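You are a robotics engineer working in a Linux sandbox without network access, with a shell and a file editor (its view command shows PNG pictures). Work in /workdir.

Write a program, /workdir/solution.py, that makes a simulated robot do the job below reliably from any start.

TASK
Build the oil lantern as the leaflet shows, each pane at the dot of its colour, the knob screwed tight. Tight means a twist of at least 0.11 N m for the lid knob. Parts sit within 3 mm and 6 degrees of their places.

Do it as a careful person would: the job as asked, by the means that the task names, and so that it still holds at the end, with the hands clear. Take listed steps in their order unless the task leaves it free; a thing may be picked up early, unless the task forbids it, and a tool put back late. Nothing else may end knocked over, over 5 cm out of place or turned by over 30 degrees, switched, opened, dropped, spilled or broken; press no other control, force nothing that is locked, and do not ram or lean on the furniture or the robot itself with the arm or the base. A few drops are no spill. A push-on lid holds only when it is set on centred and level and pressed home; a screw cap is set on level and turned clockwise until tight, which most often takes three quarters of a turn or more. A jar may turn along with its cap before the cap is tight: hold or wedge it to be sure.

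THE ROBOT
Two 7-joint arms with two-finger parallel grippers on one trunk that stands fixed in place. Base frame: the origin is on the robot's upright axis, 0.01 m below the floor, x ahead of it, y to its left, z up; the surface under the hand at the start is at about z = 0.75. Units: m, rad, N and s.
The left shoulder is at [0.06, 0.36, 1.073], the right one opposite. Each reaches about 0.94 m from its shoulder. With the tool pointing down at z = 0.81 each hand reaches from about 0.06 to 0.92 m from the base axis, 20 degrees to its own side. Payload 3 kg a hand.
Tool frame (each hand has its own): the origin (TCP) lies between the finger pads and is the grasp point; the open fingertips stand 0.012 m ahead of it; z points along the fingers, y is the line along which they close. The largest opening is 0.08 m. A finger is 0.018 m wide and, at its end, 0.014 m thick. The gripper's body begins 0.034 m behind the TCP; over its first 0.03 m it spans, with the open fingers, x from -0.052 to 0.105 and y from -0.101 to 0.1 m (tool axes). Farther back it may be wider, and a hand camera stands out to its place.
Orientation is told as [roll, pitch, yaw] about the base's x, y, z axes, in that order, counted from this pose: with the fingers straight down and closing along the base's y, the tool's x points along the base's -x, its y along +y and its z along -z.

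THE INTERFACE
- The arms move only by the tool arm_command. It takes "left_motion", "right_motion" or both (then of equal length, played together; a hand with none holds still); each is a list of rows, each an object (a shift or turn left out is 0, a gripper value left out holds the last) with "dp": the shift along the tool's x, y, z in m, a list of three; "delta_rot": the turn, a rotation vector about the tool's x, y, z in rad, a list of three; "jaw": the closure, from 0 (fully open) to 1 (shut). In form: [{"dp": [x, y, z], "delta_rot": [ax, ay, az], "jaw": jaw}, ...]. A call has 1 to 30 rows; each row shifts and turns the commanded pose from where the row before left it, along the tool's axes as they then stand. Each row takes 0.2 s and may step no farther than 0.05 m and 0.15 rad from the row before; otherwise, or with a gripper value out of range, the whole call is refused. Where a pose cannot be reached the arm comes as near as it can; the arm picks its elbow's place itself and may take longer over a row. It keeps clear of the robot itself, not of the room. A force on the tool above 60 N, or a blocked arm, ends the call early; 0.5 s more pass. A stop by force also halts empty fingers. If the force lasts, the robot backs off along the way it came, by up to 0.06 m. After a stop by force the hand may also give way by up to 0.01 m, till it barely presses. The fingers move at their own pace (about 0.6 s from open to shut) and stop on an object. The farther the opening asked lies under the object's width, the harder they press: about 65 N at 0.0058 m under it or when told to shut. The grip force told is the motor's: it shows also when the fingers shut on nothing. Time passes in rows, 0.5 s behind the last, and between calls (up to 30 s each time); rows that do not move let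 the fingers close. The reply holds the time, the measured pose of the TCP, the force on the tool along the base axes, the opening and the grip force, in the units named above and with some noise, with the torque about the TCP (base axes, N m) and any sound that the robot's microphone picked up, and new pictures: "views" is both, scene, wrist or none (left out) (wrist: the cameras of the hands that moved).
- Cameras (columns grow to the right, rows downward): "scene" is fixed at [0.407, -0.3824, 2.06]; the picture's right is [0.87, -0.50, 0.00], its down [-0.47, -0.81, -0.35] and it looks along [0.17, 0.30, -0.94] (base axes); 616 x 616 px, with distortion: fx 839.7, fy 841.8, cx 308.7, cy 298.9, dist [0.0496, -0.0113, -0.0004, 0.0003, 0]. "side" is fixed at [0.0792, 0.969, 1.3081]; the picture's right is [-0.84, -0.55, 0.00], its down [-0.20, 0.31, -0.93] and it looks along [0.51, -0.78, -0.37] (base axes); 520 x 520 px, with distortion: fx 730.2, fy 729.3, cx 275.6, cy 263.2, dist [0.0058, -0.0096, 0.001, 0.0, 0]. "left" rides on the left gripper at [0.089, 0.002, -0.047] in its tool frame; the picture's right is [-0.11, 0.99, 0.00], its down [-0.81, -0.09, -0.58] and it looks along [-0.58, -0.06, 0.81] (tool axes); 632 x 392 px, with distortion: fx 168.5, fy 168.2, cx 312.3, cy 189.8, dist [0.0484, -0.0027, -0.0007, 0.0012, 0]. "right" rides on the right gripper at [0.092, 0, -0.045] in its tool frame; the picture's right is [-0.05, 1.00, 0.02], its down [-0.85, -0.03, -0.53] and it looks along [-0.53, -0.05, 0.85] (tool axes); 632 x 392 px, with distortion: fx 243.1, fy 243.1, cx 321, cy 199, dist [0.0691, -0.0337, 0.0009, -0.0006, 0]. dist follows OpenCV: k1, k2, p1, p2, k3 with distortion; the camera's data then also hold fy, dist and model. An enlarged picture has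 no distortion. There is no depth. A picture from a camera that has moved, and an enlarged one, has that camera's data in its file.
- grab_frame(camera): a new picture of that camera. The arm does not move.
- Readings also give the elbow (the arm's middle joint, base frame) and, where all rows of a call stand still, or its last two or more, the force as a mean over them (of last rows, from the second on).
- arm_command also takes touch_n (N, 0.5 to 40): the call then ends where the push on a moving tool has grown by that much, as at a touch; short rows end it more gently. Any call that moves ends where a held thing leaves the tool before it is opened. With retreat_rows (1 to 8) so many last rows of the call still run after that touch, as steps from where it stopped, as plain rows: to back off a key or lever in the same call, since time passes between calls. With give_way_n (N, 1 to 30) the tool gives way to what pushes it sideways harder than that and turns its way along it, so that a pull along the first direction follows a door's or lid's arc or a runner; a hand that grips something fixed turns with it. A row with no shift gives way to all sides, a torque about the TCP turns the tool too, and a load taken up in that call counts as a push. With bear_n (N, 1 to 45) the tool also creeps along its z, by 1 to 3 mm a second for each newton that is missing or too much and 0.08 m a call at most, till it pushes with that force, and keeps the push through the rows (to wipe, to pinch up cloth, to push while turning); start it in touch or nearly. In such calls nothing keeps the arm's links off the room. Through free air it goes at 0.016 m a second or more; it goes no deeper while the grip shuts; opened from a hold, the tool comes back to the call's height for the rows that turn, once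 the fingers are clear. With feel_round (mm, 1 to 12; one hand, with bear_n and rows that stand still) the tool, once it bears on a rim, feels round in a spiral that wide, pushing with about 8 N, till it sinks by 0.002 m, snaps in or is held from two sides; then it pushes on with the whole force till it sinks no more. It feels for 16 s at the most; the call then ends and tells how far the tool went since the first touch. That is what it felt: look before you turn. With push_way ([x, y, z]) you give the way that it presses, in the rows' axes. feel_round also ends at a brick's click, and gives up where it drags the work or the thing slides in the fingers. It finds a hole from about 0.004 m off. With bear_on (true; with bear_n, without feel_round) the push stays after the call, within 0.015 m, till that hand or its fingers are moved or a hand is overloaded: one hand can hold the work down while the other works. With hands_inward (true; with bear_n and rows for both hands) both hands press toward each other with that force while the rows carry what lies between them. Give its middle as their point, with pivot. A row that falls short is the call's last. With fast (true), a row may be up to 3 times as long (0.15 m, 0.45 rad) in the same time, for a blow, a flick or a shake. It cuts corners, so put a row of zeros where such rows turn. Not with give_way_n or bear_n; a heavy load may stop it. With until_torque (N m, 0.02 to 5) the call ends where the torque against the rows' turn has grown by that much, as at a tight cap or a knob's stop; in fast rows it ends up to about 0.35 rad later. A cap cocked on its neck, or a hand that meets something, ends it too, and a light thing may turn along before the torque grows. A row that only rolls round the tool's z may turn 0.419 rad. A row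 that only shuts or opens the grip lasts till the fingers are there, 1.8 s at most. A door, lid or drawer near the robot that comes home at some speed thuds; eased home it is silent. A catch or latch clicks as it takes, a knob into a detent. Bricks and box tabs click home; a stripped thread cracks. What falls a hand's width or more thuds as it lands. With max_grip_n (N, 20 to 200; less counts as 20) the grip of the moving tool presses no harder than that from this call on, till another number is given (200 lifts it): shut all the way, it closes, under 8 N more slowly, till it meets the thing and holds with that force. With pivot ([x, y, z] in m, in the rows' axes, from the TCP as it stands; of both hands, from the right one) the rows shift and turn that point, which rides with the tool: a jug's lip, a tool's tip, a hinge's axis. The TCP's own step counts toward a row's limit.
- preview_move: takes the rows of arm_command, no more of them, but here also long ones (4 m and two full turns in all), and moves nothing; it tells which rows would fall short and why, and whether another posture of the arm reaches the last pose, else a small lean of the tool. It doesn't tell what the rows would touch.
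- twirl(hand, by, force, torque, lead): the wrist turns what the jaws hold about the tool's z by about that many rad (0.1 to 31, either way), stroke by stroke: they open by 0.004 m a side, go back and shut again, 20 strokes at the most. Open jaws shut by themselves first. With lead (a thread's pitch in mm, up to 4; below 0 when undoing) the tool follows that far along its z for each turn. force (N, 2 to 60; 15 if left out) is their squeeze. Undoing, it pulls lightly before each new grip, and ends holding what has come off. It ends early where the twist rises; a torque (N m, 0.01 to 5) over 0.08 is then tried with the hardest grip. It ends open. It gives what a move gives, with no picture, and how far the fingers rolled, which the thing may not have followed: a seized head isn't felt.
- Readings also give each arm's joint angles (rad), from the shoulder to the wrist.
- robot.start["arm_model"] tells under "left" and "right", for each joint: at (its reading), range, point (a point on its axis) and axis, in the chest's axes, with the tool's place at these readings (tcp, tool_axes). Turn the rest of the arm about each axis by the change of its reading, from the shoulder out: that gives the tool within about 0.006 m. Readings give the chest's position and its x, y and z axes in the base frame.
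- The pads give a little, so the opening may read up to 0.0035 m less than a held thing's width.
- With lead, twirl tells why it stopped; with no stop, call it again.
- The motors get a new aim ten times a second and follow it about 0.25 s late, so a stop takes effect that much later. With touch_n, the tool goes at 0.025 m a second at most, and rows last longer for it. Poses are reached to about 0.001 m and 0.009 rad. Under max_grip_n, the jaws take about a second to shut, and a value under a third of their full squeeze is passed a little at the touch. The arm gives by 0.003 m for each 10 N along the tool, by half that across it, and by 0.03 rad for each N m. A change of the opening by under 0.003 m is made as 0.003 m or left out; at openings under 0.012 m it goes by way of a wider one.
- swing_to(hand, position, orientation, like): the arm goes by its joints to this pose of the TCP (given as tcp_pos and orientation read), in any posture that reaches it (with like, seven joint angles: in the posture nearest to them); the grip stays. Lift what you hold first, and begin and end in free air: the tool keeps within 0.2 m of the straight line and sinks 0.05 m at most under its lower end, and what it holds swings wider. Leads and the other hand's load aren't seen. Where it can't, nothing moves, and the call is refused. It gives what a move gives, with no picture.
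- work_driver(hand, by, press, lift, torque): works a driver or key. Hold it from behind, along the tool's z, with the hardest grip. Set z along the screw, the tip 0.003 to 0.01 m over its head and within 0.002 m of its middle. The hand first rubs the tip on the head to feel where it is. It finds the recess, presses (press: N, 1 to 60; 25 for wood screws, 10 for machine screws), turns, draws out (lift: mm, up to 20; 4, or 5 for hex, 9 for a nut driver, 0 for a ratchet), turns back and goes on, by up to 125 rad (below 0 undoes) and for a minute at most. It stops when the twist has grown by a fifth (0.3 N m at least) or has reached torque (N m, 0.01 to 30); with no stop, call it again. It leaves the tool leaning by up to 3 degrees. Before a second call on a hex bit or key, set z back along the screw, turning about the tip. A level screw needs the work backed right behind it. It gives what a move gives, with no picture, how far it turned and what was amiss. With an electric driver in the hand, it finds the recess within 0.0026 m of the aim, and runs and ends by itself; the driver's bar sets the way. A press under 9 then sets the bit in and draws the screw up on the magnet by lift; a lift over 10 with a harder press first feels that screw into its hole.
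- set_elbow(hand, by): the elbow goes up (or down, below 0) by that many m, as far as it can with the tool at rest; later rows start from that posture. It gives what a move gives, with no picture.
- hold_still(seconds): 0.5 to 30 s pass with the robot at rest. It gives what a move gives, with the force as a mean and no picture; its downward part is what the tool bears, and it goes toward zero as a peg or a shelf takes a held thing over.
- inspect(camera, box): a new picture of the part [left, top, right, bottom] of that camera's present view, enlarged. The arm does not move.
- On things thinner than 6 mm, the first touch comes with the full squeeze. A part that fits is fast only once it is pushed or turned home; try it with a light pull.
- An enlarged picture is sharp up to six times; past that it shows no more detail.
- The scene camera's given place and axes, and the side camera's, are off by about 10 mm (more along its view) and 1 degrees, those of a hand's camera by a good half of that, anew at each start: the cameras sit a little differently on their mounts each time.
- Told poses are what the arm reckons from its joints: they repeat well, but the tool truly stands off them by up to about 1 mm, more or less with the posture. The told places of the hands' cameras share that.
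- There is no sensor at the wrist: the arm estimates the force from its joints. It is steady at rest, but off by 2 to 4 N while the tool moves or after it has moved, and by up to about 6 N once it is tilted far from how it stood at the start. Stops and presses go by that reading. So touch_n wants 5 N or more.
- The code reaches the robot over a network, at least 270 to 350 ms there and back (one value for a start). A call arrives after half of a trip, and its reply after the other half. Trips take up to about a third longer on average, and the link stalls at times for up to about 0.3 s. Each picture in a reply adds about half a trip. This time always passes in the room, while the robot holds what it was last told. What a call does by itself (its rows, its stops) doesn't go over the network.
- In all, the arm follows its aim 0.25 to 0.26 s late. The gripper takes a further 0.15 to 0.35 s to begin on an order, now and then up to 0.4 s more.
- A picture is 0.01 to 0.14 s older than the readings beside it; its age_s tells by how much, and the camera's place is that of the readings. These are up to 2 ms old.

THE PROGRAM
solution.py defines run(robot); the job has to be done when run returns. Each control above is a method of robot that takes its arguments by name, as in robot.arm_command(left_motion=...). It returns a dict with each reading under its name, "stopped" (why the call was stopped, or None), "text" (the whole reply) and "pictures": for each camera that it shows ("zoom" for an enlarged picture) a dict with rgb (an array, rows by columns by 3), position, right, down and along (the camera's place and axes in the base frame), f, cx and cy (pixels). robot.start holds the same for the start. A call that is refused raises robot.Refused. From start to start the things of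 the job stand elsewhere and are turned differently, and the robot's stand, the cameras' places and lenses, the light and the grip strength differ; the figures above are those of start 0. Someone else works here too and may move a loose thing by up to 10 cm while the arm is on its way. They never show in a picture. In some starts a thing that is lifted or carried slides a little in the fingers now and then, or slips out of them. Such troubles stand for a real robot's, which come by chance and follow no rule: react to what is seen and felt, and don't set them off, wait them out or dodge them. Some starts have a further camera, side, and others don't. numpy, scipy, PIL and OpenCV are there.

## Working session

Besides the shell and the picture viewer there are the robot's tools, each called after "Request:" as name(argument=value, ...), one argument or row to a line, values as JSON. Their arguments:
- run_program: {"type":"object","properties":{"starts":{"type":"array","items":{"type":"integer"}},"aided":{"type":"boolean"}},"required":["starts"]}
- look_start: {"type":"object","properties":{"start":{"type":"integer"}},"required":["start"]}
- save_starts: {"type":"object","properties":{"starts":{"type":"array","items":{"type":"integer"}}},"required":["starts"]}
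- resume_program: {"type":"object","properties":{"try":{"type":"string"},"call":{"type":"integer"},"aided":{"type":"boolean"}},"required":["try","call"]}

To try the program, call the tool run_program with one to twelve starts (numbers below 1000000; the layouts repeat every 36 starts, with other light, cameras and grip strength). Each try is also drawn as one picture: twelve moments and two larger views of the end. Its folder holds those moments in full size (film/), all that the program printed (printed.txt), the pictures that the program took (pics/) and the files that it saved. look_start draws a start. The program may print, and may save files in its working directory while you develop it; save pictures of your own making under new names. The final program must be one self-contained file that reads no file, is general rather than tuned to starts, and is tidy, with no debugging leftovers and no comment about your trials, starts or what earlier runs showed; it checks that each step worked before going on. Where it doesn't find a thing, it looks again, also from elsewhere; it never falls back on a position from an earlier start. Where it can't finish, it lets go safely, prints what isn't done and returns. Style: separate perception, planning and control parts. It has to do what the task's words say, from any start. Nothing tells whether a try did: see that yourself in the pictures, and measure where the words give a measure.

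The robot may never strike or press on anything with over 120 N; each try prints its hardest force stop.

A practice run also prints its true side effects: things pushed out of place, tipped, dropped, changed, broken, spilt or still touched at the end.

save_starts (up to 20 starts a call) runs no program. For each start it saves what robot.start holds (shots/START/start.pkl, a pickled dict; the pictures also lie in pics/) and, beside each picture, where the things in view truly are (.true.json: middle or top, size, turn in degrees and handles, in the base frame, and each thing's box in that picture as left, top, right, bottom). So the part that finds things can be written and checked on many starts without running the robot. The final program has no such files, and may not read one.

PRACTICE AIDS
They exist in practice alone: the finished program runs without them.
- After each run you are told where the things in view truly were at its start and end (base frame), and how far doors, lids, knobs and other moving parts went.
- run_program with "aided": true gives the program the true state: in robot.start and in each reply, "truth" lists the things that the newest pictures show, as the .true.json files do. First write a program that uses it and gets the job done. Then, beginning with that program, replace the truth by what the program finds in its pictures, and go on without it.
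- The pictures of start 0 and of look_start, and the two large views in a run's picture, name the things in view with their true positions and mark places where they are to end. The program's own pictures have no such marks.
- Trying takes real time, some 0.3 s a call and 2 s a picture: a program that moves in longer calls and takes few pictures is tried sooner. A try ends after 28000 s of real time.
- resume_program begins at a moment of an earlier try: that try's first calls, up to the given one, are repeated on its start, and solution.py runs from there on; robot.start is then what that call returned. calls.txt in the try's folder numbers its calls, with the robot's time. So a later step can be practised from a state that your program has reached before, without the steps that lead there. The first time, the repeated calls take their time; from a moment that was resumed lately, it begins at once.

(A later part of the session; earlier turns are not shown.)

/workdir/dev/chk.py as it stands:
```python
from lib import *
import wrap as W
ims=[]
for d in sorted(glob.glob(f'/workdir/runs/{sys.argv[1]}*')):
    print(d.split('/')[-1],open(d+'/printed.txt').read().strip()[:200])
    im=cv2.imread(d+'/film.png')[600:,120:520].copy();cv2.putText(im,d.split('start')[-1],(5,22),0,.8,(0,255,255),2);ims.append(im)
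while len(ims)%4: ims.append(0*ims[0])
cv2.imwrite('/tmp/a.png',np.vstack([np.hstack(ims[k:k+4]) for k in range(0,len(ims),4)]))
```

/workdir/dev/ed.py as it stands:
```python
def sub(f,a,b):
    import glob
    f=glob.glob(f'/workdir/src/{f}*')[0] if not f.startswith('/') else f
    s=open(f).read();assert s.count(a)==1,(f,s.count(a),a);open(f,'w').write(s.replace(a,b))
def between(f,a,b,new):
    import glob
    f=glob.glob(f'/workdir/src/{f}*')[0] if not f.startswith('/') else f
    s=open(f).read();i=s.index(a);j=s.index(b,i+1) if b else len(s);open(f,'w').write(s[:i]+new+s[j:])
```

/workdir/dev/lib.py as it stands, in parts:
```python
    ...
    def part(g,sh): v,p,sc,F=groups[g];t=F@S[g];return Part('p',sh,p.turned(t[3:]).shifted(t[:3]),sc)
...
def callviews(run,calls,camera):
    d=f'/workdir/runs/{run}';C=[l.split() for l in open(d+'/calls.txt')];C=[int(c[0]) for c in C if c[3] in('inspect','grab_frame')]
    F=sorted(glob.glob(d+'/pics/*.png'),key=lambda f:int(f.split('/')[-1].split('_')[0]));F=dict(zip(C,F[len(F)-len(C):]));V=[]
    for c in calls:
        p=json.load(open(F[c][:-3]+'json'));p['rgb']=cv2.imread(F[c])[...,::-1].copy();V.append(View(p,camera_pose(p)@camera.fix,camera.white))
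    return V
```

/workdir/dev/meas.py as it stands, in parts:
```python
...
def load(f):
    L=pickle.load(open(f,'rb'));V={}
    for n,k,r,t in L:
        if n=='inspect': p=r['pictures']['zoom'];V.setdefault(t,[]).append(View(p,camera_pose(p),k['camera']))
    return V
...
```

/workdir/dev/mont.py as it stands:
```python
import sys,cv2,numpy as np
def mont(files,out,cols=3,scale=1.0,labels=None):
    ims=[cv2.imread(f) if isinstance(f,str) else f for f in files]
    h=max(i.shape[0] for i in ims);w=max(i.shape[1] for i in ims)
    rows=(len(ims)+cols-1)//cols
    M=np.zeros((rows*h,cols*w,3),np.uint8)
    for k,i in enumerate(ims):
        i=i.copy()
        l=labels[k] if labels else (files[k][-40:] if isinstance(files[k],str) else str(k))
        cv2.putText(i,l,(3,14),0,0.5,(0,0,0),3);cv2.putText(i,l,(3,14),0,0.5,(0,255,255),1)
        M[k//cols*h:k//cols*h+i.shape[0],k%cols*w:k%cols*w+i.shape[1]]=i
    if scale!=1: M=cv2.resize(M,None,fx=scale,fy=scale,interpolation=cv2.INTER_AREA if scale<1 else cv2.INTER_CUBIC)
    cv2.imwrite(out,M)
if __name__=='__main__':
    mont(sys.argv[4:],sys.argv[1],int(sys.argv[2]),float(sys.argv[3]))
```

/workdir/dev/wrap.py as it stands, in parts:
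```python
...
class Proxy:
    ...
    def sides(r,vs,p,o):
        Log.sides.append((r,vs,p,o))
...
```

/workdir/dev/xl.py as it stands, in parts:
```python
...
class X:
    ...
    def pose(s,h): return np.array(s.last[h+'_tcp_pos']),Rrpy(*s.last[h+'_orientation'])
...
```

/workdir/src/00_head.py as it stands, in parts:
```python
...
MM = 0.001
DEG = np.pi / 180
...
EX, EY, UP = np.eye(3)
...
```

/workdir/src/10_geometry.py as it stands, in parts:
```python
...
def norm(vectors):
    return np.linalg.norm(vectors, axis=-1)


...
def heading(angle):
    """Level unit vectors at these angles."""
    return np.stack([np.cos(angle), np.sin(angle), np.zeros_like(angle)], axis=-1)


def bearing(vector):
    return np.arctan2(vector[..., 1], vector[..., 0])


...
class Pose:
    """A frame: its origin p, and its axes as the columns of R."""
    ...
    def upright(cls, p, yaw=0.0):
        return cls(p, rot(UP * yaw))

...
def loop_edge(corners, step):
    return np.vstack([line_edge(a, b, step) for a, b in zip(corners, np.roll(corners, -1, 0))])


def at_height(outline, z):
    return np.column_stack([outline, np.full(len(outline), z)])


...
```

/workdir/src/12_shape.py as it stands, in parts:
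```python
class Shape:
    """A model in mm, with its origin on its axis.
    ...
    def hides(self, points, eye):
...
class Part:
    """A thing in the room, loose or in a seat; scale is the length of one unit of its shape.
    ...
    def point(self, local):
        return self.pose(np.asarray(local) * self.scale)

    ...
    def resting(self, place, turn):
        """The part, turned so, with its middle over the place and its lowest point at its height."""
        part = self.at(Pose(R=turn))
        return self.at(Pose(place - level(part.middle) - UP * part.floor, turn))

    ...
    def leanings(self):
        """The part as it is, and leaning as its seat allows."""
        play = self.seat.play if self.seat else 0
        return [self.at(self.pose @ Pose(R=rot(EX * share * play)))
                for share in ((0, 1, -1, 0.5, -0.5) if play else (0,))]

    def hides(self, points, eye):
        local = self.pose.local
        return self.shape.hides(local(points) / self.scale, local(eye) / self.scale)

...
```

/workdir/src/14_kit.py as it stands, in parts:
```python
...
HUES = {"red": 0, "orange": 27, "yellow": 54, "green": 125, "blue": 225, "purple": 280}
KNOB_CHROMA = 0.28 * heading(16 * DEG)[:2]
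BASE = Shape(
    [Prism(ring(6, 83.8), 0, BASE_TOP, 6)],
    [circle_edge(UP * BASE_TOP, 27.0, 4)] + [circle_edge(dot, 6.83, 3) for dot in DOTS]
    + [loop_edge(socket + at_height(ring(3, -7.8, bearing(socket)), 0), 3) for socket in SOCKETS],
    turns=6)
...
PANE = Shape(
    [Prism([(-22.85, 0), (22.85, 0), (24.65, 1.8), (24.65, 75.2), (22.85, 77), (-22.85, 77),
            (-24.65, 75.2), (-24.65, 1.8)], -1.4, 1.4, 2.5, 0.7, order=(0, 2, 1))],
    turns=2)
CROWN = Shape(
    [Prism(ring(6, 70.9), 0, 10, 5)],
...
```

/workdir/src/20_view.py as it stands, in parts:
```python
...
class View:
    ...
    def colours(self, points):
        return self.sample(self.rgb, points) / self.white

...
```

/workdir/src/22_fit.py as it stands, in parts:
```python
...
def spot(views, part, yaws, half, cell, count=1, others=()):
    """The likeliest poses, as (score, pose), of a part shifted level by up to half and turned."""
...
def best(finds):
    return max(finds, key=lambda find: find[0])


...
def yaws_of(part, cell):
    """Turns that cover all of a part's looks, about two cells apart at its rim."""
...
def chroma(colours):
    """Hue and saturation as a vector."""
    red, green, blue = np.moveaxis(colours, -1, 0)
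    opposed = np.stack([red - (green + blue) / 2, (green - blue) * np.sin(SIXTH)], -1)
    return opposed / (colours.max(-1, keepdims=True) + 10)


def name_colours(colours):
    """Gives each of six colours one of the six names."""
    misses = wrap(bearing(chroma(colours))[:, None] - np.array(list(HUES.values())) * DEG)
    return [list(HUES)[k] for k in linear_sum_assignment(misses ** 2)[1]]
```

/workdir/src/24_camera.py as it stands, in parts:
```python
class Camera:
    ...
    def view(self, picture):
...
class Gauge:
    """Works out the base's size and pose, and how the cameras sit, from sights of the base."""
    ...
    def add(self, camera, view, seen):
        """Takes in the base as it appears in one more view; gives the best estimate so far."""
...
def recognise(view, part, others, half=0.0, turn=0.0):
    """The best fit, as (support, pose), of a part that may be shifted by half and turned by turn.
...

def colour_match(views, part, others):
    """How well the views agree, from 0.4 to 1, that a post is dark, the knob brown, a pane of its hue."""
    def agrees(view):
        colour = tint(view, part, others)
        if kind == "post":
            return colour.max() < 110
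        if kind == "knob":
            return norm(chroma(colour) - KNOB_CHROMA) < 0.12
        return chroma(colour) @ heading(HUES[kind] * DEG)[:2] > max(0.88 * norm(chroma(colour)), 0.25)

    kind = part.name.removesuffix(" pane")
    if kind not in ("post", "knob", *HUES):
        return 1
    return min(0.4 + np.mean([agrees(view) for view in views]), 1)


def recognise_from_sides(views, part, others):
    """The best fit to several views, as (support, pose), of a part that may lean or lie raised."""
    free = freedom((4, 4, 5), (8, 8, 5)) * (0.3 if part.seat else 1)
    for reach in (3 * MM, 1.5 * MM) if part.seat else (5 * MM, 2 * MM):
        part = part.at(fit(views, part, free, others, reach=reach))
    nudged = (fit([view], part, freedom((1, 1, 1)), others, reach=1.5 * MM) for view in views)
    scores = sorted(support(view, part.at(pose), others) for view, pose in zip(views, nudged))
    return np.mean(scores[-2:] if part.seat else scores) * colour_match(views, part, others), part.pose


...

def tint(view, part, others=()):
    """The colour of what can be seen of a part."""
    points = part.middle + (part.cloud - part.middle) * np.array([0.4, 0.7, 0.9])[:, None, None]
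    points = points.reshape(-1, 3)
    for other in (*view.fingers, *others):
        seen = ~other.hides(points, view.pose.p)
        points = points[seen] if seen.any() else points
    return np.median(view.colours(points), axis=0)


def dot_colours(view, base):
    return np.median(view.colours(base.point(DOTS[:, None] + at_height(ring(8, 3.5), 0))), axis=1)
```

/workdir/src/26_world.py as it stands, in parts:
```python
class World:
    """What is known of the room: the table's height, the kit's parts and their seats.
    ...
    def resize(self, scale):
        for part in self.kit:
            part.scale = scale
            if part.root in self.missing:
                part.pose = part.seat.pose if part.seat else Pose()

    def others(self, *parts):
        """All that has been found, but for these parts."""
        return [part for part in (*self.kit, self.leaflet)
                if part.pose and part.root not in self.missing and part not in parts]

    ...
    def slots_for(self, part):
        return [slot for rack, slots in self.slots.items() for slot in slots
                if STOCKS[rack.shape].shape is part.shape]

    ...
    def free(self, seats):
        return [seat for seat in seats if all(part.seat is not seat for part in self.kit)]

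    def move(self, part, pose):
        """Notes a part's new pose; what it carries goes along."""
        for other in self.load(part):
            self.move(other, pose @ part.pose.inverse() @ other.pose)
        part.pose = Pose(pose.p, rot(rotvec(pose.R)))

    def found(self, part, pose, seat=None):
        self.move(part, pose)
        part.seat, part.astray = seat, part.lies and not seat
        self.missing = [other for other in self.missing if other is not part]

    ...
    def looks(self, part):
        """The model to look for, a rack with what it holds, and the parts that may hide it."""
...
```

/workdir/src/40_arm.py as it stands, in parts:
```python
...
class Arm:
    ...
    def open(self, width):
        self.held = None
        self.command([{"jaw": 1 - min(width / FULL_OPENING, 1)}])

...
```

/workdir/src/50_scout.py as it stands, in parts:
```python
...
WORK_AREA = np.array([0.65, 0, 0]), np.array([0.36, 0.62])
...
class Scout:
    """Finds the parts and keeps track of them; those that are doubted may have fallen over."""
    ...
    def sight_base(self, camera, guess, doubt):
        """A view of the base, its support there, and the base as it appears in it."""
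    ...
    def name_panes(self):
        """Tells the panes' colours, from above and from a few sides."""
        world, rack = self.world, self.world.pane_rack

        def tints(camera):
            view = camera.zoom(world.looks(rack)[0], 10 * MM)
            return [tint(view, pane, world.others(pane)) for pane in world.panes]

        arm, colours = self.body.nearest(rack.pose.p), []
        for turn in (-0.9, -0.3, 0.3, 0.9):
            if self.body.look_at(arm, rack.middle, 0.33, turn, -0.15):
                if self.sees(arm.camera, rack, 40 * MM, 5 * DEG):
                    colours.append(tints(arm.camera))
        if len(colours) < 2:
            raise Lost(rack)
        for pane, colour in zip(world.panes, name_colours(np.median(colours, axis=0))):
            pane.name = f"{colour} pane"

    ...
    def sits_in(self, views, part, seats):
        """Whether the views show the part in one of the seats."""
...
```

```bash
cd /workdir/dev; cmp ../solution.py solution_054.py; python chk.py 054 | cut -c1-100; cat pics.py; grep -n -i "stop\|force" ../runs/054_start32/calls.txt | head; ls ../runs/054_start26; sed -n 330,420p ../runs/054_start26/calls.txt | tr '\n' ';'
```

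```text
054_start26 Stopped: the green pane is not to be seen. Not done: setting in the yellow pane, setting
054_start27 The lantern is built; the knob took a twist of 0.23 N m.
054_start28 The lantern is built; the knob took a twist of 0.18 N m.
054_start29 The lantern is built; the knob took a twist of 0.22 N m.
054_start30 The lantern is built; the knob took a twist of 0.20 N m.
054_start31 The lantern is built; the knob took a twist of 0.20 N m.
054_start32 The lantern is built; the knob took a twist of 0.22 N m.
054_start33 The lantern is built; the knob took a twist of 0.23 N m.
054_start34 The lantern is built; the knob took a twist of 0.25 N m.
054_start35 The lantern is built; the knob took a twist of 0.18 N m.
"""pics.py run t0 t1 [cols scale]: montage of the program's pictures between two calls"""
import sys,glob,re,cv2,numpy as np
d=f'/workdir/runs/{sys.argv[1]}';a,b=int(sys.argv[2]),int(sys.argv[3]);cols=int(sys.argv[4]) if len(sys.argv)>4 else 5;W=1500//cols;H=W*392//632
C=[l.split() for l in open(d+'/calls.txt')];C=[int(c[0]) for c in C if c[3] in('inspect','grab_frame')]
F=sorted(glob.glob(d+'/pics/*.png'),key=lambda f:int(f.split('/')[-1].split('_')[0]));F=F[len(F)-len(C):];ims=[]
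for c,f in zip(C,F):
    if a<=c<=b:
        im=cv2.imread(f);k=min(W/im.shape[1],H/im.shape[0]);im=cv2.resize(im,None,fx=k,fy=k,interpolation=cv2.INTER_AREA)[:H,:W];o=np.zeros((H,W,3),np.uint8);o[:im.shape[0],:im.shape[1]]=im;cv2.putText(o,str(c),(3,16),0,.55,(0,255,255),2);ims.append(o)
while len(ims)%cols: ims.append(0*ims[0])
cv2.imwrite('/tmp/a.png',np.vstack([np.hstack(ims[k:k+cols]) for k in range(0,len(ims),cols)]))
calls.txt
film
film.png
pics
printed.txt
solution.py
330 662.4 s arm_command;331 662.8 s inspect;332 663.4 s inspect;333 669.0 s arm_command;334 669.3 s inspect;335 669.9 s inspect;336 671.5 s arm_command;337 674.5 s arm_command;338 675.6 s arm_command;339 677.1 s arm_command;340 678.7 s arm_command;341 679.0 s inspect;342 679.7 s inspect;343 683.0 s arm_command;344 683.4 s inspect;345 683.9 s inspect;346 690.0 s arm_command;347 691.3 s set_elbow;348 692.6 s set_elbow;349 699.5 s arm_command;350 699.9 s inspect;351 700.4 s inspect;352 703.2 s arm_command;353 703.6 s inspect;354 705.0 s arm_command;355 707.8 s arm_command;356 709.1 s arm_command;357 710.5 s arm_command;358 714.2 s arm_command;359 714.5 s inspect;360 715.1 s inspect;361 720.9 s arm_command;362 721.3 s inspect;363 722.0 s inspect;364 723.6 s arm_command;365 724.7 s arm_command;366 725.7 s arm_command;367 728.8 s arm_command;368 729.9 s arm_command;369 731.3 s arm_command;370 733.0 s arm_command;371 733.3 s inspect;372 733.9 s inspect;373 738.5 s arm_command;374 739.9 s set_elbow;375 740.2 s inspect;376 740.9 s inspect;377 744.3 s arm_command;378 744.7 s inspect;379 746.1 s arm_command;380 748.4 s arm_command;381 749.8 s arm_command;382 751.4 s arm_command;383 755.3 s arm_command;384 756.7 s set_elbow;385 757.1 s inspect;386 757.7 s inspect;387 759.8 s arm_command;388 760.2 s inspect;389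 760.8 s inspect;390 762.2 s arm_command;391 769.0 s arm_command;392 771.3 s arm_command;393 772.3 s arm_command;394 773.8 s arm_command;395 775.6 s arm_command;396 775.9 s inspect;397 776.5 s inspect;398 780.6 s arm_command;399 781.0 s inspect;400 781.6 s inspect;401 785.0 s arm_command;402 785.3 s inspect;403 786.6 s arm_command;404 788.8 s arm_command;405 790.3 s arm_command;406 791.9 s arm_command;407 794.6 s arm_command;408 795.1 s inspect;409 799.5 s arm_command;410 799.8 s inspect;411 804.3 s arm_command;412 804.7 s inspect;413 841.5 s arm_command;414 841.9 s inspect;415 846.3 s arm_command;416 846.7 s inspect;417 851.1 s arm_command;418 851.5 s inspect;419 856.8 s arm_command;420 858.2 s set_elbow;
```

View /tmp/a.png

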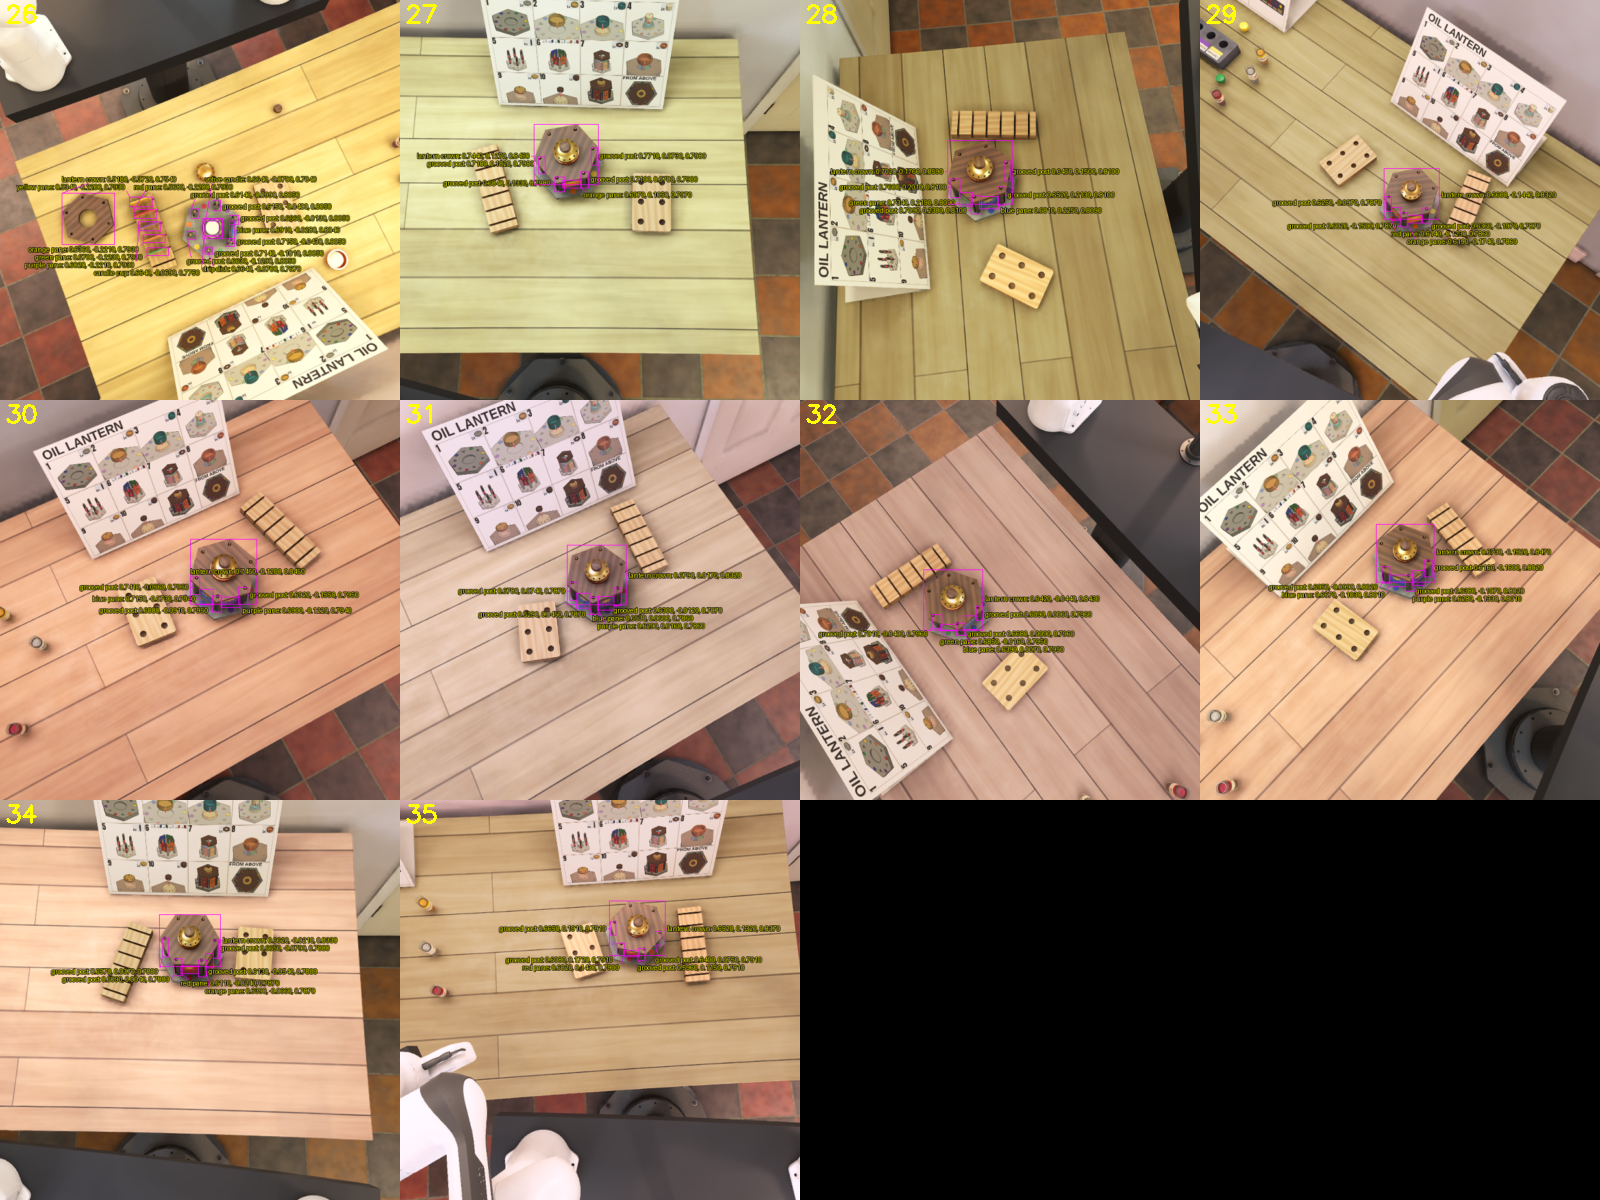

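```bash
cd /workdir/dev; python pics.py 054_start26 399 420 3; cp /tmp/a.png /tmp/b.png
```

```text
(no output)
```

View /tmp/b.png

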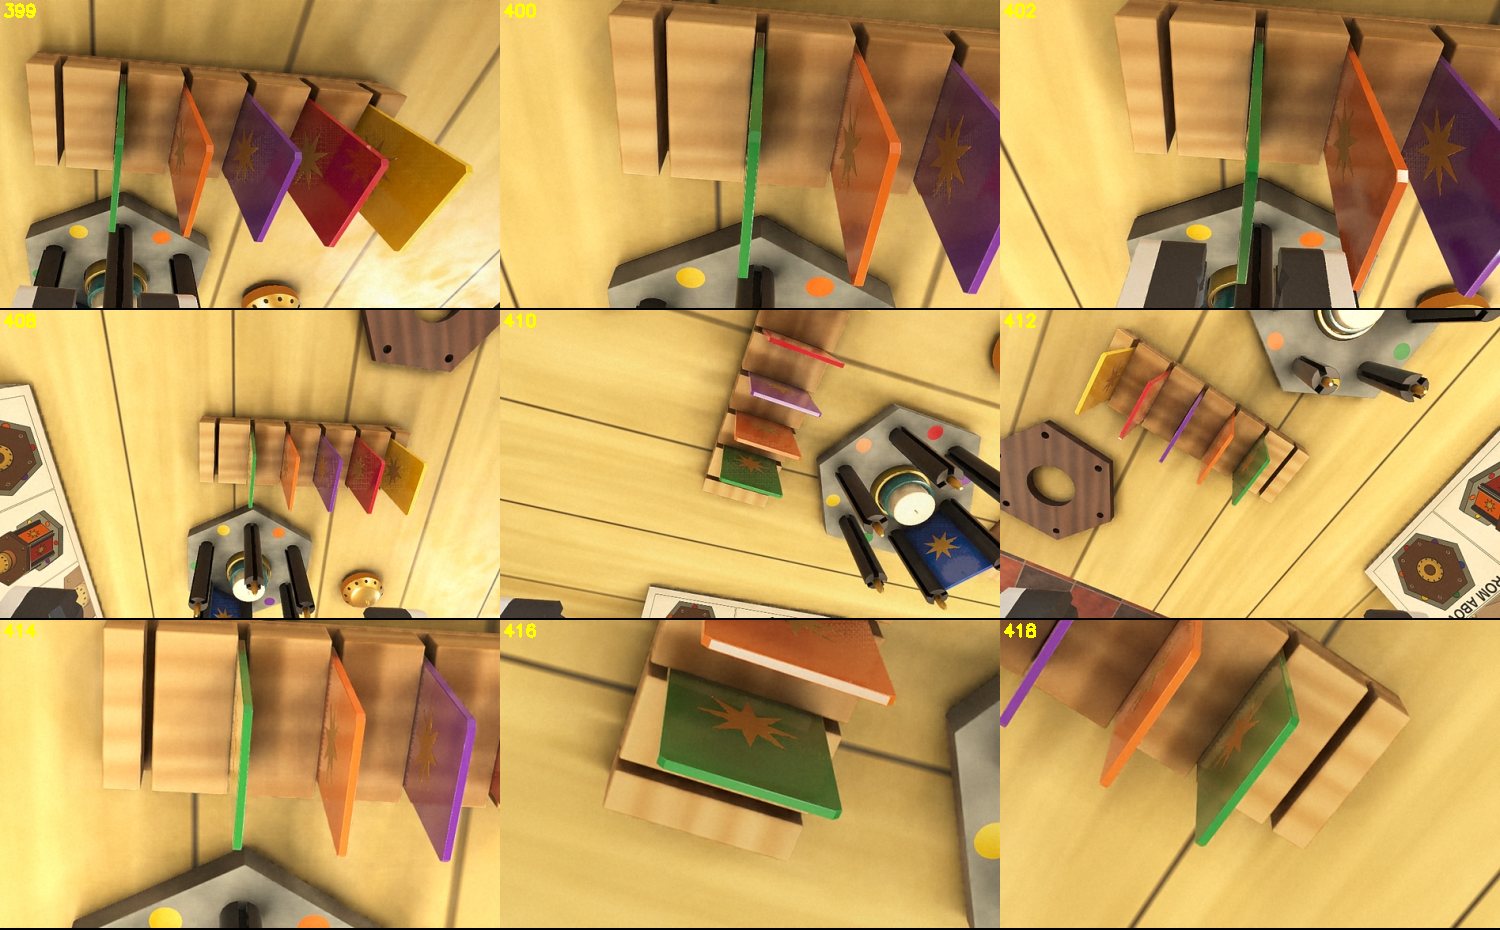

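```bash
cd /workdir/dev; sed -n 1,66p ../runs/054_start26/calls.txt | awk '{printf "%s:%s ",$1,substr($4,1,3)}'; cat > off.py <<'F'
from lib import *
import types
def gauged(run,calls,basepose,scale):
    cam=type('C',(),{})();cam.fix=Pose();cam.white=np.ones(3)
    base=Part('base',BASE,basepose,scale);g=Gauge(base);n=0
    for c in calls:
        cam.zoom=lambda *a:callviews(run,[c],cam)[0]
        v,s,seen=Scout.sight_base(None,cam,base,(40 if n<2 else 12)*MM)
        if s>.45: base=g.add(cam,v,seen);n+=1
    print('gauge',n,base.pose.p,base.scale,cam.white)
    return cam,base
F
```

```text
1:arm 2:set 3:set 4:arm 5:set 6:set 7:gra 8:ins 9:arm 10:set 11:ins 12:arm 13:ins 14:arm 15:ins 16:arm 17:arm 18:set 19:set 20:ins 21:arm 22:arm 23:set 24:ins 25:arm 26:arm 27:ins 28:arm 29:ins 30:arm 31:ins 32:arm 33:ins 34:arm 35:arm 36:ins 37:arm 38:ins 39:arm 40:ins 41:arm 42:ins 43:arm 44:ins 45:arm 46:arm 47:ins 48:arm 49:arm 50:set 51:set 52:ins 53:arm 54:arm 55:set 56:ins 57:arm 58:ins 59:arm 60:set 61:set 62:gra 63:ins 64:ins 65:ins 66:ins 
```

```bash
cd /workdir/dev; cat > o26.py <<'F'
from off import *
run='054_start26'
cam,base=gauged(run,[36,38,40,42,44,47,52,56,58],Pose.upright((.6645,-.071,.749),29.5*DEG),1.0*MM)
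V=callviews(run,[408,410,412],cam)
w=World();w.table=base.pose.p[2];w.resize(base.scale);w.found(w.base,base.pose)
w.found(w.pane_rack,Pose.upright((.6185,-.221,w.table),89*DEG))
P=sorted(w.panes,key=lambda p:p.pose.p[0])
for p,n in zip(P,'yellow red purple orange green blue'.split()): p.name=n+' pane'
w.kit.remove(P[5])
for p in P[:5]:
    print(p.name,[(round(bearing(chroma(tint(v,p,w.others(p))))/DEG),round(float(norm(chroma(tint(v,p,w.others(p))))),2)) for v in V+callviews(run,[414,416,418],cam)],colour_match(V,p,w.others(p)))
g=P[4];g.seat=None;g.astray=True
print(Scout(None,w).sits_in(V,g,w.free(w.slots_for(g))))
F
python o26.py
```

```text
gauge 9 [ 0.665 -0.071  0.749] 0.0010043464869385246 [1.119 1.044 0.84 ]
yellow pane [(39, 0.68), (27, 0.41), (35, 0.61), (19, 0.43), (42, 0.36), (24, 0.37)] 1
red pane [(7, 0.56), (9, 0.54), (14, 0.5), (18, 0.43), (42, 0.35), (24, 0.37)] 1
purple pane [(-20, 0.32), (-21, 0.29), (-87, 0.46), (-13, 0.31), (24, 0.56), (-57, 0.37)] 0.7333333333333334
orange pane [(22, 0.53), (19, 0.61), (21, 0.54), (23, 0.52), (19, 0.59), (22, 0.53)] 1
green pane [(108, 0.4), (79, 0.37), (52, 0.4), (119, 0.45), (72, 0.36), (51, 0.39)] 0.7333333333333334
False
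```

```bash
cd /workdir/dev; ls ../runs/054_start26/pics | grep png | sed -n 1,48p | tr '\n' ' '; cat ../runs/054_start26/pics/$(ls ../runs/054_start26/pics | grep json | sed -n 8p)
```

```text
000_left.png 000_right.png 000_scene.png 000_side.png 009_scene.png 010_zoom.png 014_zoom.png 017_zoom.png 019_zoom.png 026_zoom.png 031_zoom.png 035_zoom.png 037_zoom.png 040_zoom.png 042_zoom.png 046_zoom.png 049_zoom.png 052_zoom.png 054_zoom.png 057_zoom.png 061_zoom.png 067_zoom.png 072_zoom.png 075_zoom.png 080_scene.png 081_zoom.png 082_zoom.png 083_zoom.png 085_zoom.png 086_zoom.png 087_zoom.png 088_zoom.png 089_zoom.png 091_zoom.png 092_zoom.png 093_zoom.png 094_zoom.png 095_zoom.png 097_zoom.png 098_zoom.png 099_zoom.png 100_zoom.png 101_zoom.png 102_zoom.png 103_scene.png 105_left.png 109_right.png 111_zoom.png {"position": [0.4675, -0.1224, 0.9163], "right": [-0.3193, 0.9447, -0.075], "down": [0.5672, 0.2539, 0.7834], "along": [0.7591, 0.2076, -0.6169], "f": 484.7, "cx": 322.2, "cy": 218.3, "age_s": 0.104}
```

```bash
cd /workdir/dev; cat >> off.py <<'F'
class Cam:
    def __init__(s,run): s.run=run;s.fix=Pose();s.white=np.ones(3)
    def at(s,c): s.c=c;return callviews(s.run,[c],s)[0]
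    def zoom(s,*a): return s.at(s.c)
def opening_phase(run):
    C=[l.split() for l in open(f'/workdir/runs/{run}/calls.txt')];G=[int(c[0]) for c in C if c[3]=='grab_frame'];I=[int(c[0]) for c in C if c[3]=='inspect']
    cams={n:Cam(run) for n in('scene','left','right')};sc=cams['scene'];fr=sc.at(G[0]);w=World()
    gs=[Part("base",BASE,Pose(WORK_AREA[0]+UP*w.table),s*MM) for s in (0.94,0.98,1.02,1.06,1.1)]
    _,pose,guess=best([(*spot([fr],g,yaws_of(g,3*MM),WORK_AREA[1],3*MM)[0],g) for g in gs]);base=guess.at(pose);g=Gauge(base)
    sc.at(G[0]+1);v,s,seen=Scout.sight_base(None,sc,base,15*MM);base=g.add(sc,v,seen);cam=cams['left'];n=0
    for c in [c for c in I if G[0]+1<c<G[1]]:
        if n>3 and cam is cams['left'] and norm(cam.at(c).pose.p-base.middle)>.365: cam=cams['right'];n=0
        cam.at(c);v,s,seen=Scout.sight_base(None,cam,base,(40 if n<2 else 12)*MM)
        if s>.45: base=g.add(cam,v,seen);n+=1
    w.found(w.base,base.pose);w.table=base.pose.p[2];w.resize(base.scale)
    m=w.looks(w.pane_rack)[0].resting(WORK_AREA[0]+UP*w.table,np.eye(3))
    w.found(w.pane_rack,spot([sc.at(G[1])],m,yaws_of(m,3.7*MM),WORK_AREA[1],2.5*MM)[0][1])
    cam=cams['left' if w.pane_rack.pose.p[1]>0 else 'right'];last=max(c for c in G if c<110);V=[]
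    for c in [c for c in I if c>last][:4]:
        v=cam.at(c);m,o=w.looks(w.pane_rack);s,p=recognise(v,m,o,15*MM,5*DEG)
        if s>.3 and abs(norm(v.pose.p-w.pane_rack.middle)-.35)<.08: w.move(w.pane_rack,p);V.append(v)
    for p,n in zip(w.panes,name_colours(np.median([[tint(v,p,w.others(p)) for p in w.panes] for v in V],0))): p.name=n+' pane'
    return w,cams,V
if __name__=='__main__':
    for run in sys.argv[1:]:
        try:
            w,cams,V=opening_phase(run)
            for v in V: v.kept={}
            pickle.dump((w.base.pose,w.base.scale,w.pane_rack.pose,[p.name for p in w.panes],V),open(f'/tmp/op_{run}.pkl','wb'))
        except Exception as e: print(run,'failed',repr(e))
F
time (ls ../runs | grep "^05[234]" | xargs -n 7 -P 2 python off.py)
cat > pc.py <<'F'
from lib import *
R={}
RIM=loop_edge(at_height(PANE.solids[0].outline,0)[:,[0,2,1]],3)[:,:3]
for f in sorted(glob.glob('/tmp/op_*.pkl')):
    bp,sc,rp,names,V=pickle.load(open(f,'rb'));w=World();w.found(w.base,bp);w.resize(sc);w.found(w.pane_rack,rp)
    for p,n in zip(w.panes,names):
        o=w.others(p);p.name='x';s,p.pose=best([recognise_from_sides(V,q,o) for q in p.leanings()[:3]])
        for v in V:
            pts=p.point(RIM)
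            for q in (p,*o): pts=pts[~q.hides(pts,v.pose.p)]
            R.setdefault(n,[]).append((s,*chroma(tint(v,p,o)),*chroma(np.median(v.colours(pts),0))))
pickle.dump(R,open('/tmp/pc.pkl','wb'))
im=np.full((700,1400,3),255,np.uint8);col=dict(red=(0,0,220),orange=(0,130,255),yellow=(0,200,200),green=(0,160,0),blue=(255,0,0),purple=(200,0,160))
for n,A in R.items():
    A=np.array(A);k=n.split()[0];print(n,len(A),np.percentile(A[:,0],(0,10,50)))
    for j in(0,1):
        for c in A[:,1+2*j:3+2*j]: cv2.circle(im,(int(350+700*j+400*c[0]),int(350-400*c[1])),3,col[k],-1)
        cv2.circle(im,(350+700*j,350),100,(0,0,0));h=heading(HUES[k]*DEG);cv2.line(im,(350+700*j,350),(int(350+700*j+330*h[0]),int(350-330*h[1])),col[k])
cv2.imwrite('/tmp/a.png',im)
F
time python pc.py
```

```text
yellow pane 110 [0.56  0.607 0.781]
orange pane 110 [0.421 0.601 0.767]
red pane 110 [0.437 0.672 0.777]
blue pane 110 [0.469 0.635 0.767]
purple pane 110 [0.351 0.632 0.79 ]
green pane 110 [0.531 0.643 0.776]
real	4m59.587s
user	9m28.582s
sys	0m14.732s

real	1m9.499s
user	1m9.058s
sys	0m0.107s
```

View /tmp/a.png

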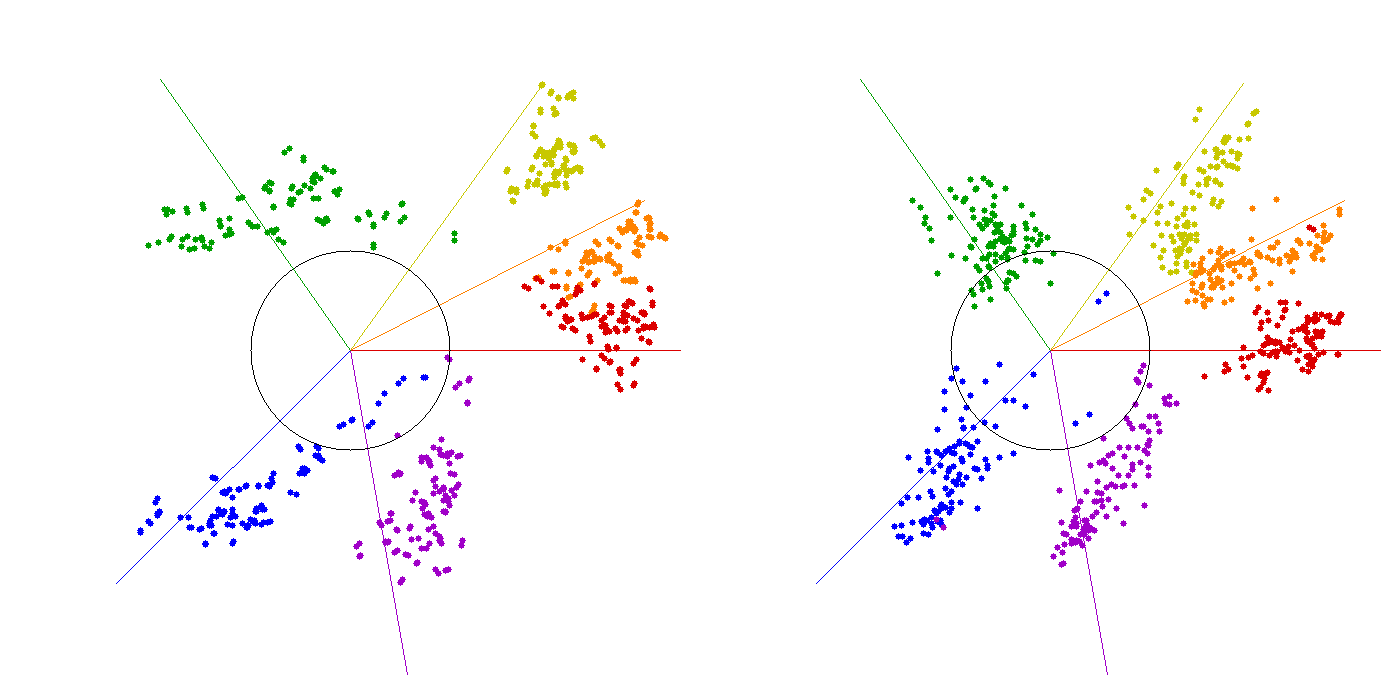

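```bash
cd /workdir/dev; cat > pc2.py <<'F'
from lib import *
R=pickle.load(open('/tmp/pc.pkl','rb'))
for n,A in R.items():
    A=np.array(A);h=heading(HUES[n.split()[0]]*DEG)[:2]
    ok=lambda c,a,s:c@h>np.maximum(a*norm(c),s)
    print(n,[round(x.mean(),2) for x in (ok(A[:,1:3],.88,.25),ok(A[:,3:],.88,.25),ok(A[:,1:3],.88,.25)|ok(A[:,3:],.88,.25),ok(A[:,1:3],.8,.2)|ok(A[:,3:],.8,.2),ok(A[:,1:3],.75,.17)|ok(A[:,3:],.75,.17))])
RIM=loop_edge(at_height(PANE.solids[0].outline,0)[:,[0,2,1]],3)[:,:3]
for f in sorted(glob.glob('/tmp/op_*.pkl')):
    bp,sc,rp,names,V=pickle.load(open(f,'rb'));w=World();w.found(w.base,bp);w.resize(sc);w.found(w.pane_rack,rp);H={}
    for p,n in zip(w.panes,names):
        if n[0] not in 'roy': continue
        o=w.others(p);p.name='x';face=bearing(chroma(np.median([tint(v,p,o) for v in V],0)))/DEG
        s,p.pose=best([recognise_from_sides(V,q,o) for q in p.leanings()[:3]]);C=[]
        for v in V:
            pts=p.point(RIM)
            for q in (p,*o): pts=pts[~q.hides(pts,v.pose.p)]
            C.append(np.median(v.colours(pts),0))
        H[n[0]]=(face,bearing(chroma(np.median(C,0)))/DEG)
    print(f[8:-4],''.join(n[0] for n in names),'face',[round(H[k][0]) for k in'roy'],'rim',[round(H[k][1]) for k in'roy'])
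F
python pc2.py
```

```text
yellow pane [np.float64(1.0), np.float64(1.0), np.float64(1.0), np.float64(1.0), np.float64(1.0)]
orange pane [np.float64(1.0), np.float64(1.0), np.float64(1.0), np.float64(1.0), np.float64(1.0)]
red pane [np.float64(1.0), np.float64(1.0), np.float64(1.0), np.float64(1.0), np.float64(1.0)]
blue pane [np.float64(0.84), np.float64(0.84), np.float64(1.0), np.float64(1.0), np.float64(1.0)]
purple pane [np.float64(0.77), np.float64(0.7), np.float64(0.97), np.float64(1.0), np.float64(1.0)]
green pane [np.float64(0.8), np.float64(0.75), np.float64(1.0), np.float64(1.0), np.float64(1.0)]
052_start146 yorbpg face [6, 21, 40] rim [4, 23, 43]
052_start149 rbyopg face [15, 22, 47] rim [3, 24, 50]
052_start150 rbgypo face [12, 23, 51] rim [7, 33, 56]
052_start152 ropybg face [2, 19, 42] rim [0, 21, 41]
052_start157 pygbro face [11, 25, 47] rim [7, 23, 43]
052_start159 gpryob face [7, 15, 40] rim [-7, 21, 42]
052_start164 bgrypo face [3, 13, 39] rim [0, 18, 38]
052_start165 boyprg face [1, 21, 39] rim [-8, 18, 37]
052_start166 gbryop face [9, 20, 45] rim [4, 28, 42]
052_start167 pryogb face [1, 22, 40] rim [1, 22, 44]
052_start168 rogypb face [9, 25, 54] rim [25, 25, 59]
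052_start169 yobgpr face [-4, 9, 39] rim [-8, 16, 39]
053_start167 pryogb face [1, 21, 40] rim [-2, 23, 46]
053_start181 rpgybo face [6, 18, 47] rim [2, 19, 46]
053_start188 ropybg face [10, 22, 44] rim [6, 25, 45]
053_start195 gpryob face [7, 15, 39] rim [-7, 26, 41]
053_start201 boyprg face [7, 24, 42] rim [-1, 22, 47]
053_start203 pryogb face [-1, 22, 41] rim [-2, 21, 44]
054_start26 yrpogb face [5, 15, 51] rim [-3, 26, 54]
054_start27 opbryg face [8, 24, 41] rim [5, 20, 47]
054_start28 bropyg face [16, 21, 43] rim [7, 22, 49]
054_start29 bpyrog face [11, 24, 45] rim [7, 25, 47]
054_start30 orpbyg face [5, 23, 44] rim [-1, 22, 49]
054_start31 gboypr face [-4, 18, 41] rim [1, 27, 53]
054_start32 brpgyo face [3, 26, 50] rim [3, 24, 50]
054_start33 ygbopr face [4, 19, 48] rim [2, 28, 45]
054_start34 pboygr face [8, 23, 44] rim [3, 20, 46]
054_start35 bypgro face [4, 20, 44] rim [11, 19, 46]
```

```bash
cd /workdir/dev; python - <<'F'
from ed import *
between('24','def colour_match','def recognise_from_sides','''def colour_match(views, part, others):
    """How well the views agree, from 0.4 to 1, that a post is dark, the knob brown, a pane of its hue."""
    def suits(colour):
        if kind == "post":
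            return colour.max() < 110
        if kind == "knob":
            return norm(chroma(colour) - KNOB_CHROMA) < 0.12
        return chroma(colour) @ heading(HUES[kind] * DEG)[:2] > max(0.84 * norm(chroma(colour)), 0.22)

    kind = part.name.removesuffix(" pane")
    if kind not in ("post", "knob", *HUES):
        return 1
    measures = (tint, rim_tint) if kind in HUES else (tint,)
    votes = [any(suits(measure(view, part, others)) for measure in measures) for view in views]
    return min(0.4 + np.mean(votes), 1)


''')
between('24','def tint(','def dot_colours','''def seen_colour(view, points, covers):
    for cover in (*view.fingers, *covers):
        seen = ~cover.hides(points, view.pose.p)
        points = points[seen] if seen.any() else points
    return np.median(view.colours(points), axis=0)


def tint(view, part, others=()):
    """The colour of what can be seen of a part."""
    points = part.middle + (part.cloud - part.middle) * np.array([0.4, 0.7, 0.9])[:, None, None]
    return seen_colour(view, points.reshape(-1, 3), others)


def rim_tint(view, pane, others=()):
    """The colour of a pane's rim, which lets less of the background through than its faces do."""
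    return seen_colour(view, pane.point(PANE_RIM), (pane, *others))


def pane_tints(view, pane, others):
    """The colours of the faces and of the rim of a pane that may lean in its slot."""
    pane = pane.at(recognise(view, pane, others)[1])
    return tint(view, pane, others), rim_tint(view, pane, others)


''')
sub('14','CROWN = Shape(','PANE_RIM = loop_edge(at_height(PANE.solids[0].outline, 0)[:, [0, 2, 1]], 3)[:, :3]\nCROWN = Shape(')
sub('50','return [tint(view, pane, world.others(pane)) for pane in world.panes]','return [pane_tints(view, pane, world.others(pane)) for pane in world.panes]')
sub('50','name_colours(np.median(colours, axis=0))):','name_colours(np.median(colours, axis=0).mean(1))):')
sub('50','"""Tells the panes\' colours, from above and from a few sides."""','"""Tells the panes\' colours, from a few sides."""')
F
cat > pc3.py <<'F'
from lib import *
for f in sorted(glob.glob('/tmp/op_*.pkl')):
    bp,sc,rp,names,V=pickle.load(open(f,'rb'));w=World();w.found(w.base,bp);w.resize(sc);w.found(w.pane_rack,rp);t=time.time();C=[]
    for v in V:
        m,o=w.looks(w.pane_rack);w.move(w.pane_rack,recognise(v,m,o)[1])
        C.append([pane_tints(v,p,w.others(p)) for p in w.panes])
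    c=np.median(C,axis=0).mean(1);h=dict(zip(names,bearing(chroma(c))/DEG))
    print(f[8:-4],[n+' pane' for n in name_colours(c)]==names,[round(h[n+' pane']) for n in HUES],round(time.time()-t,1))
F
python pc3.py; python o26.py | tail -3
```

```text
052_start146 True [5, 22, 42, 101, -117, -56] 1.4
052_start149 True [8, 23, 49, 110, -117, -67] 1.1
052_start150 True [9, 28, 53, 124, -121, -70] 1.3
052_start152 True [2, 20, 41, 128, -130, -63] 1.5
052_start157 True [8, 24, 45, 108, -121, -48] 1.2
052_start159 True [0, 17, 39, 121, -133, -57] 1.5
052_start164 True [1, 18, 39, 114, -129, -51] 1.0
052_start165 True [-2, 19, 37, 109, -117, -55] 1.8
052_start166 True [7, 23, 43, 138, -130, -68] 1.7
052_start167 True [0, 22, 43, 108, -132, -74] 1.2
052_start168 True [8, 29, 43, 113, -137, -92] 0.9
052_start169 True [-6, 14, 38, 118, -138, -61] 1.5
053_start167 True [0, 22, 43, 110, -134, -75] 1.2
053_start181 True [4, 19, 46, 115, -122, -64] 1.4
053_start188 True [9, 24, 44, 132, -130, -56] 1.4
053_start195 True [1, 21, 39, 99, -131, -60] 1.7
053_start201 True [2, 23, 45, 117, -122, -49] 1.7
053_start203 True [-2, 21, 43, 119, -132, -80] 1.0
054_start26 True [1, 20, 52, 120, -135, -79] 1.3
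054_start27 True [6, 22, 45, 100, -115, -52] 0.6
054_start28 True [11, 22, 46, 106, -115, -55] 0.8
054_start29 True [9, 23, 45, 119, -123, -68] 1.3
054_start30 True [1, 22, 47, 106, -126, -76] 1.0
054_start31 True [-2, 22, 47, 119, -130, -71] 1.3
054_start32 True [3, 26, 50, 127, -125, -77] 1.2
054_start33 True [3, 23, 47, 120, -132, -57] 1.8
054_start34 True [5, 22, 45, 93, -123, -72] 1.2
054_start35 True [5, 18, 46, 120, -132, -44] 1.7
orange pane [(22, 0.53), (19, 0.61), (21, 0.54), (23, 0.52), (19, 0.59), (22, 0.53)] 1
green pane [(108, 0.4), (79, 0.37), (52, 0.4), (119, 0.45), (72, 0.36), (51, 0.39)] 1
True
```

```bash
cd /workdir/runs; for r in 054_start32 054_start27 054_start30; do echo $r; python - $r <<'F'
import sys,re
C=[l.split() for l in open(sys.argv[1]+'/calls.txt')]
s=''.join({'arm_command':'a','inspect':'i','set_elbow':'','grab_frame':'G','swing_to':'W'}[c[3]] for c in C);n=[int(c[0]) for c in C if c[3]!='set_elbow']
print([(n[m.start()],m[0]) for m in re.finditer(r'(a{1,2}i(?!i)){3,}|W|G',s) if n[m.start()]>100])
print([(b[0],round(float(b[1])-float(a[1]))) for a,b in zip(C,C[1:]) if float(b[1])-float(a[1])>11])
F
done
```

```text
054_start32
[(195, 'aaiaiaiaaiaiaiaiai'), (227, 'aaiaiaiaiaiai'), (648, 'aaiaiaiaiaiaiaiai')]
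[('203', 37), ('212', 28), ('234', 34), ('655', 16)]
054_start27
[(136, 'aaiaiaiaiaiaiaiai'), (304, 'aaiaiaiaaiaiaiaiai')]
[('143', 16), ('311', 37), ('319', 18)]
054_start30
[(566, 'aaiaiaiaiaiai'), (617, 'aaiaiaiaiaiaiaiai')]
[('575', 22), ('624', 37)]
```

```bash
cd /workdir/dev; python pics.py 054_start32 185 262 6; sed -n 184,262p ../runs/054_start32/calls.txt | awk '{printf "%s:%s:%.1f ",$1,substr($4,1,1),$2-p;p=$2}'
```

```text
184:a:368.4 185:i:0.2 186:i:0.6 187:a:2.7 188:i:0.3 189:a:1.4 190:a:2.7 191:a:1.4 192:a:1.4 193:a:1.4 194:a:6.9 195:a:1.0 196:s:1.2 197:a:4.6 198:i:0.3 199:a:4.7 200:i:0.3 201:a:4.3 202:i:0.3 203:a:36.9 204:a:1.4 205:s:1.3 206:s:1.4 207:i:0.3 208:a:5.2 209:i:0.2 210:a:4.8 211:i:0.2 212:a:28.5 213:i:0.2 214:a:4.9 215:i:0.2 216:a:1.2 217:a:3.9 218:a:1.4 219:a:1.2 220:a:3.6 221:i:0.2 222:a:7.2 223:a:1.6 224:i:0.3 225:a:1.3 226:a:1.2 227:a:6.8 228:a:0.9 229:i:0.3 230:a:4.3 231:i:0.3 232:a:4.3 233:i:0.3 234:a:34.0 235:i:0.3 236:a:4.3 237:i:0.3 238:a:4.3 239:i:0.3 240:a:9.0 241:s:1.2 242:s:1.3 243:a:7.2 244:a:1.4 245:s:1.4 246:i:0.3 247:a:5.2 248:i:0.3 249:a:1.2 250:a:3.6 251:a:1.4 252:a:1.2 253:a:6.8 254:a:1.2 255:i:0.3 256:i:0.5 257:a:5.5 258:i:0.3 259:i:0.5 260:a:1.4 261:a:1.0 262:a:1.0 
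```

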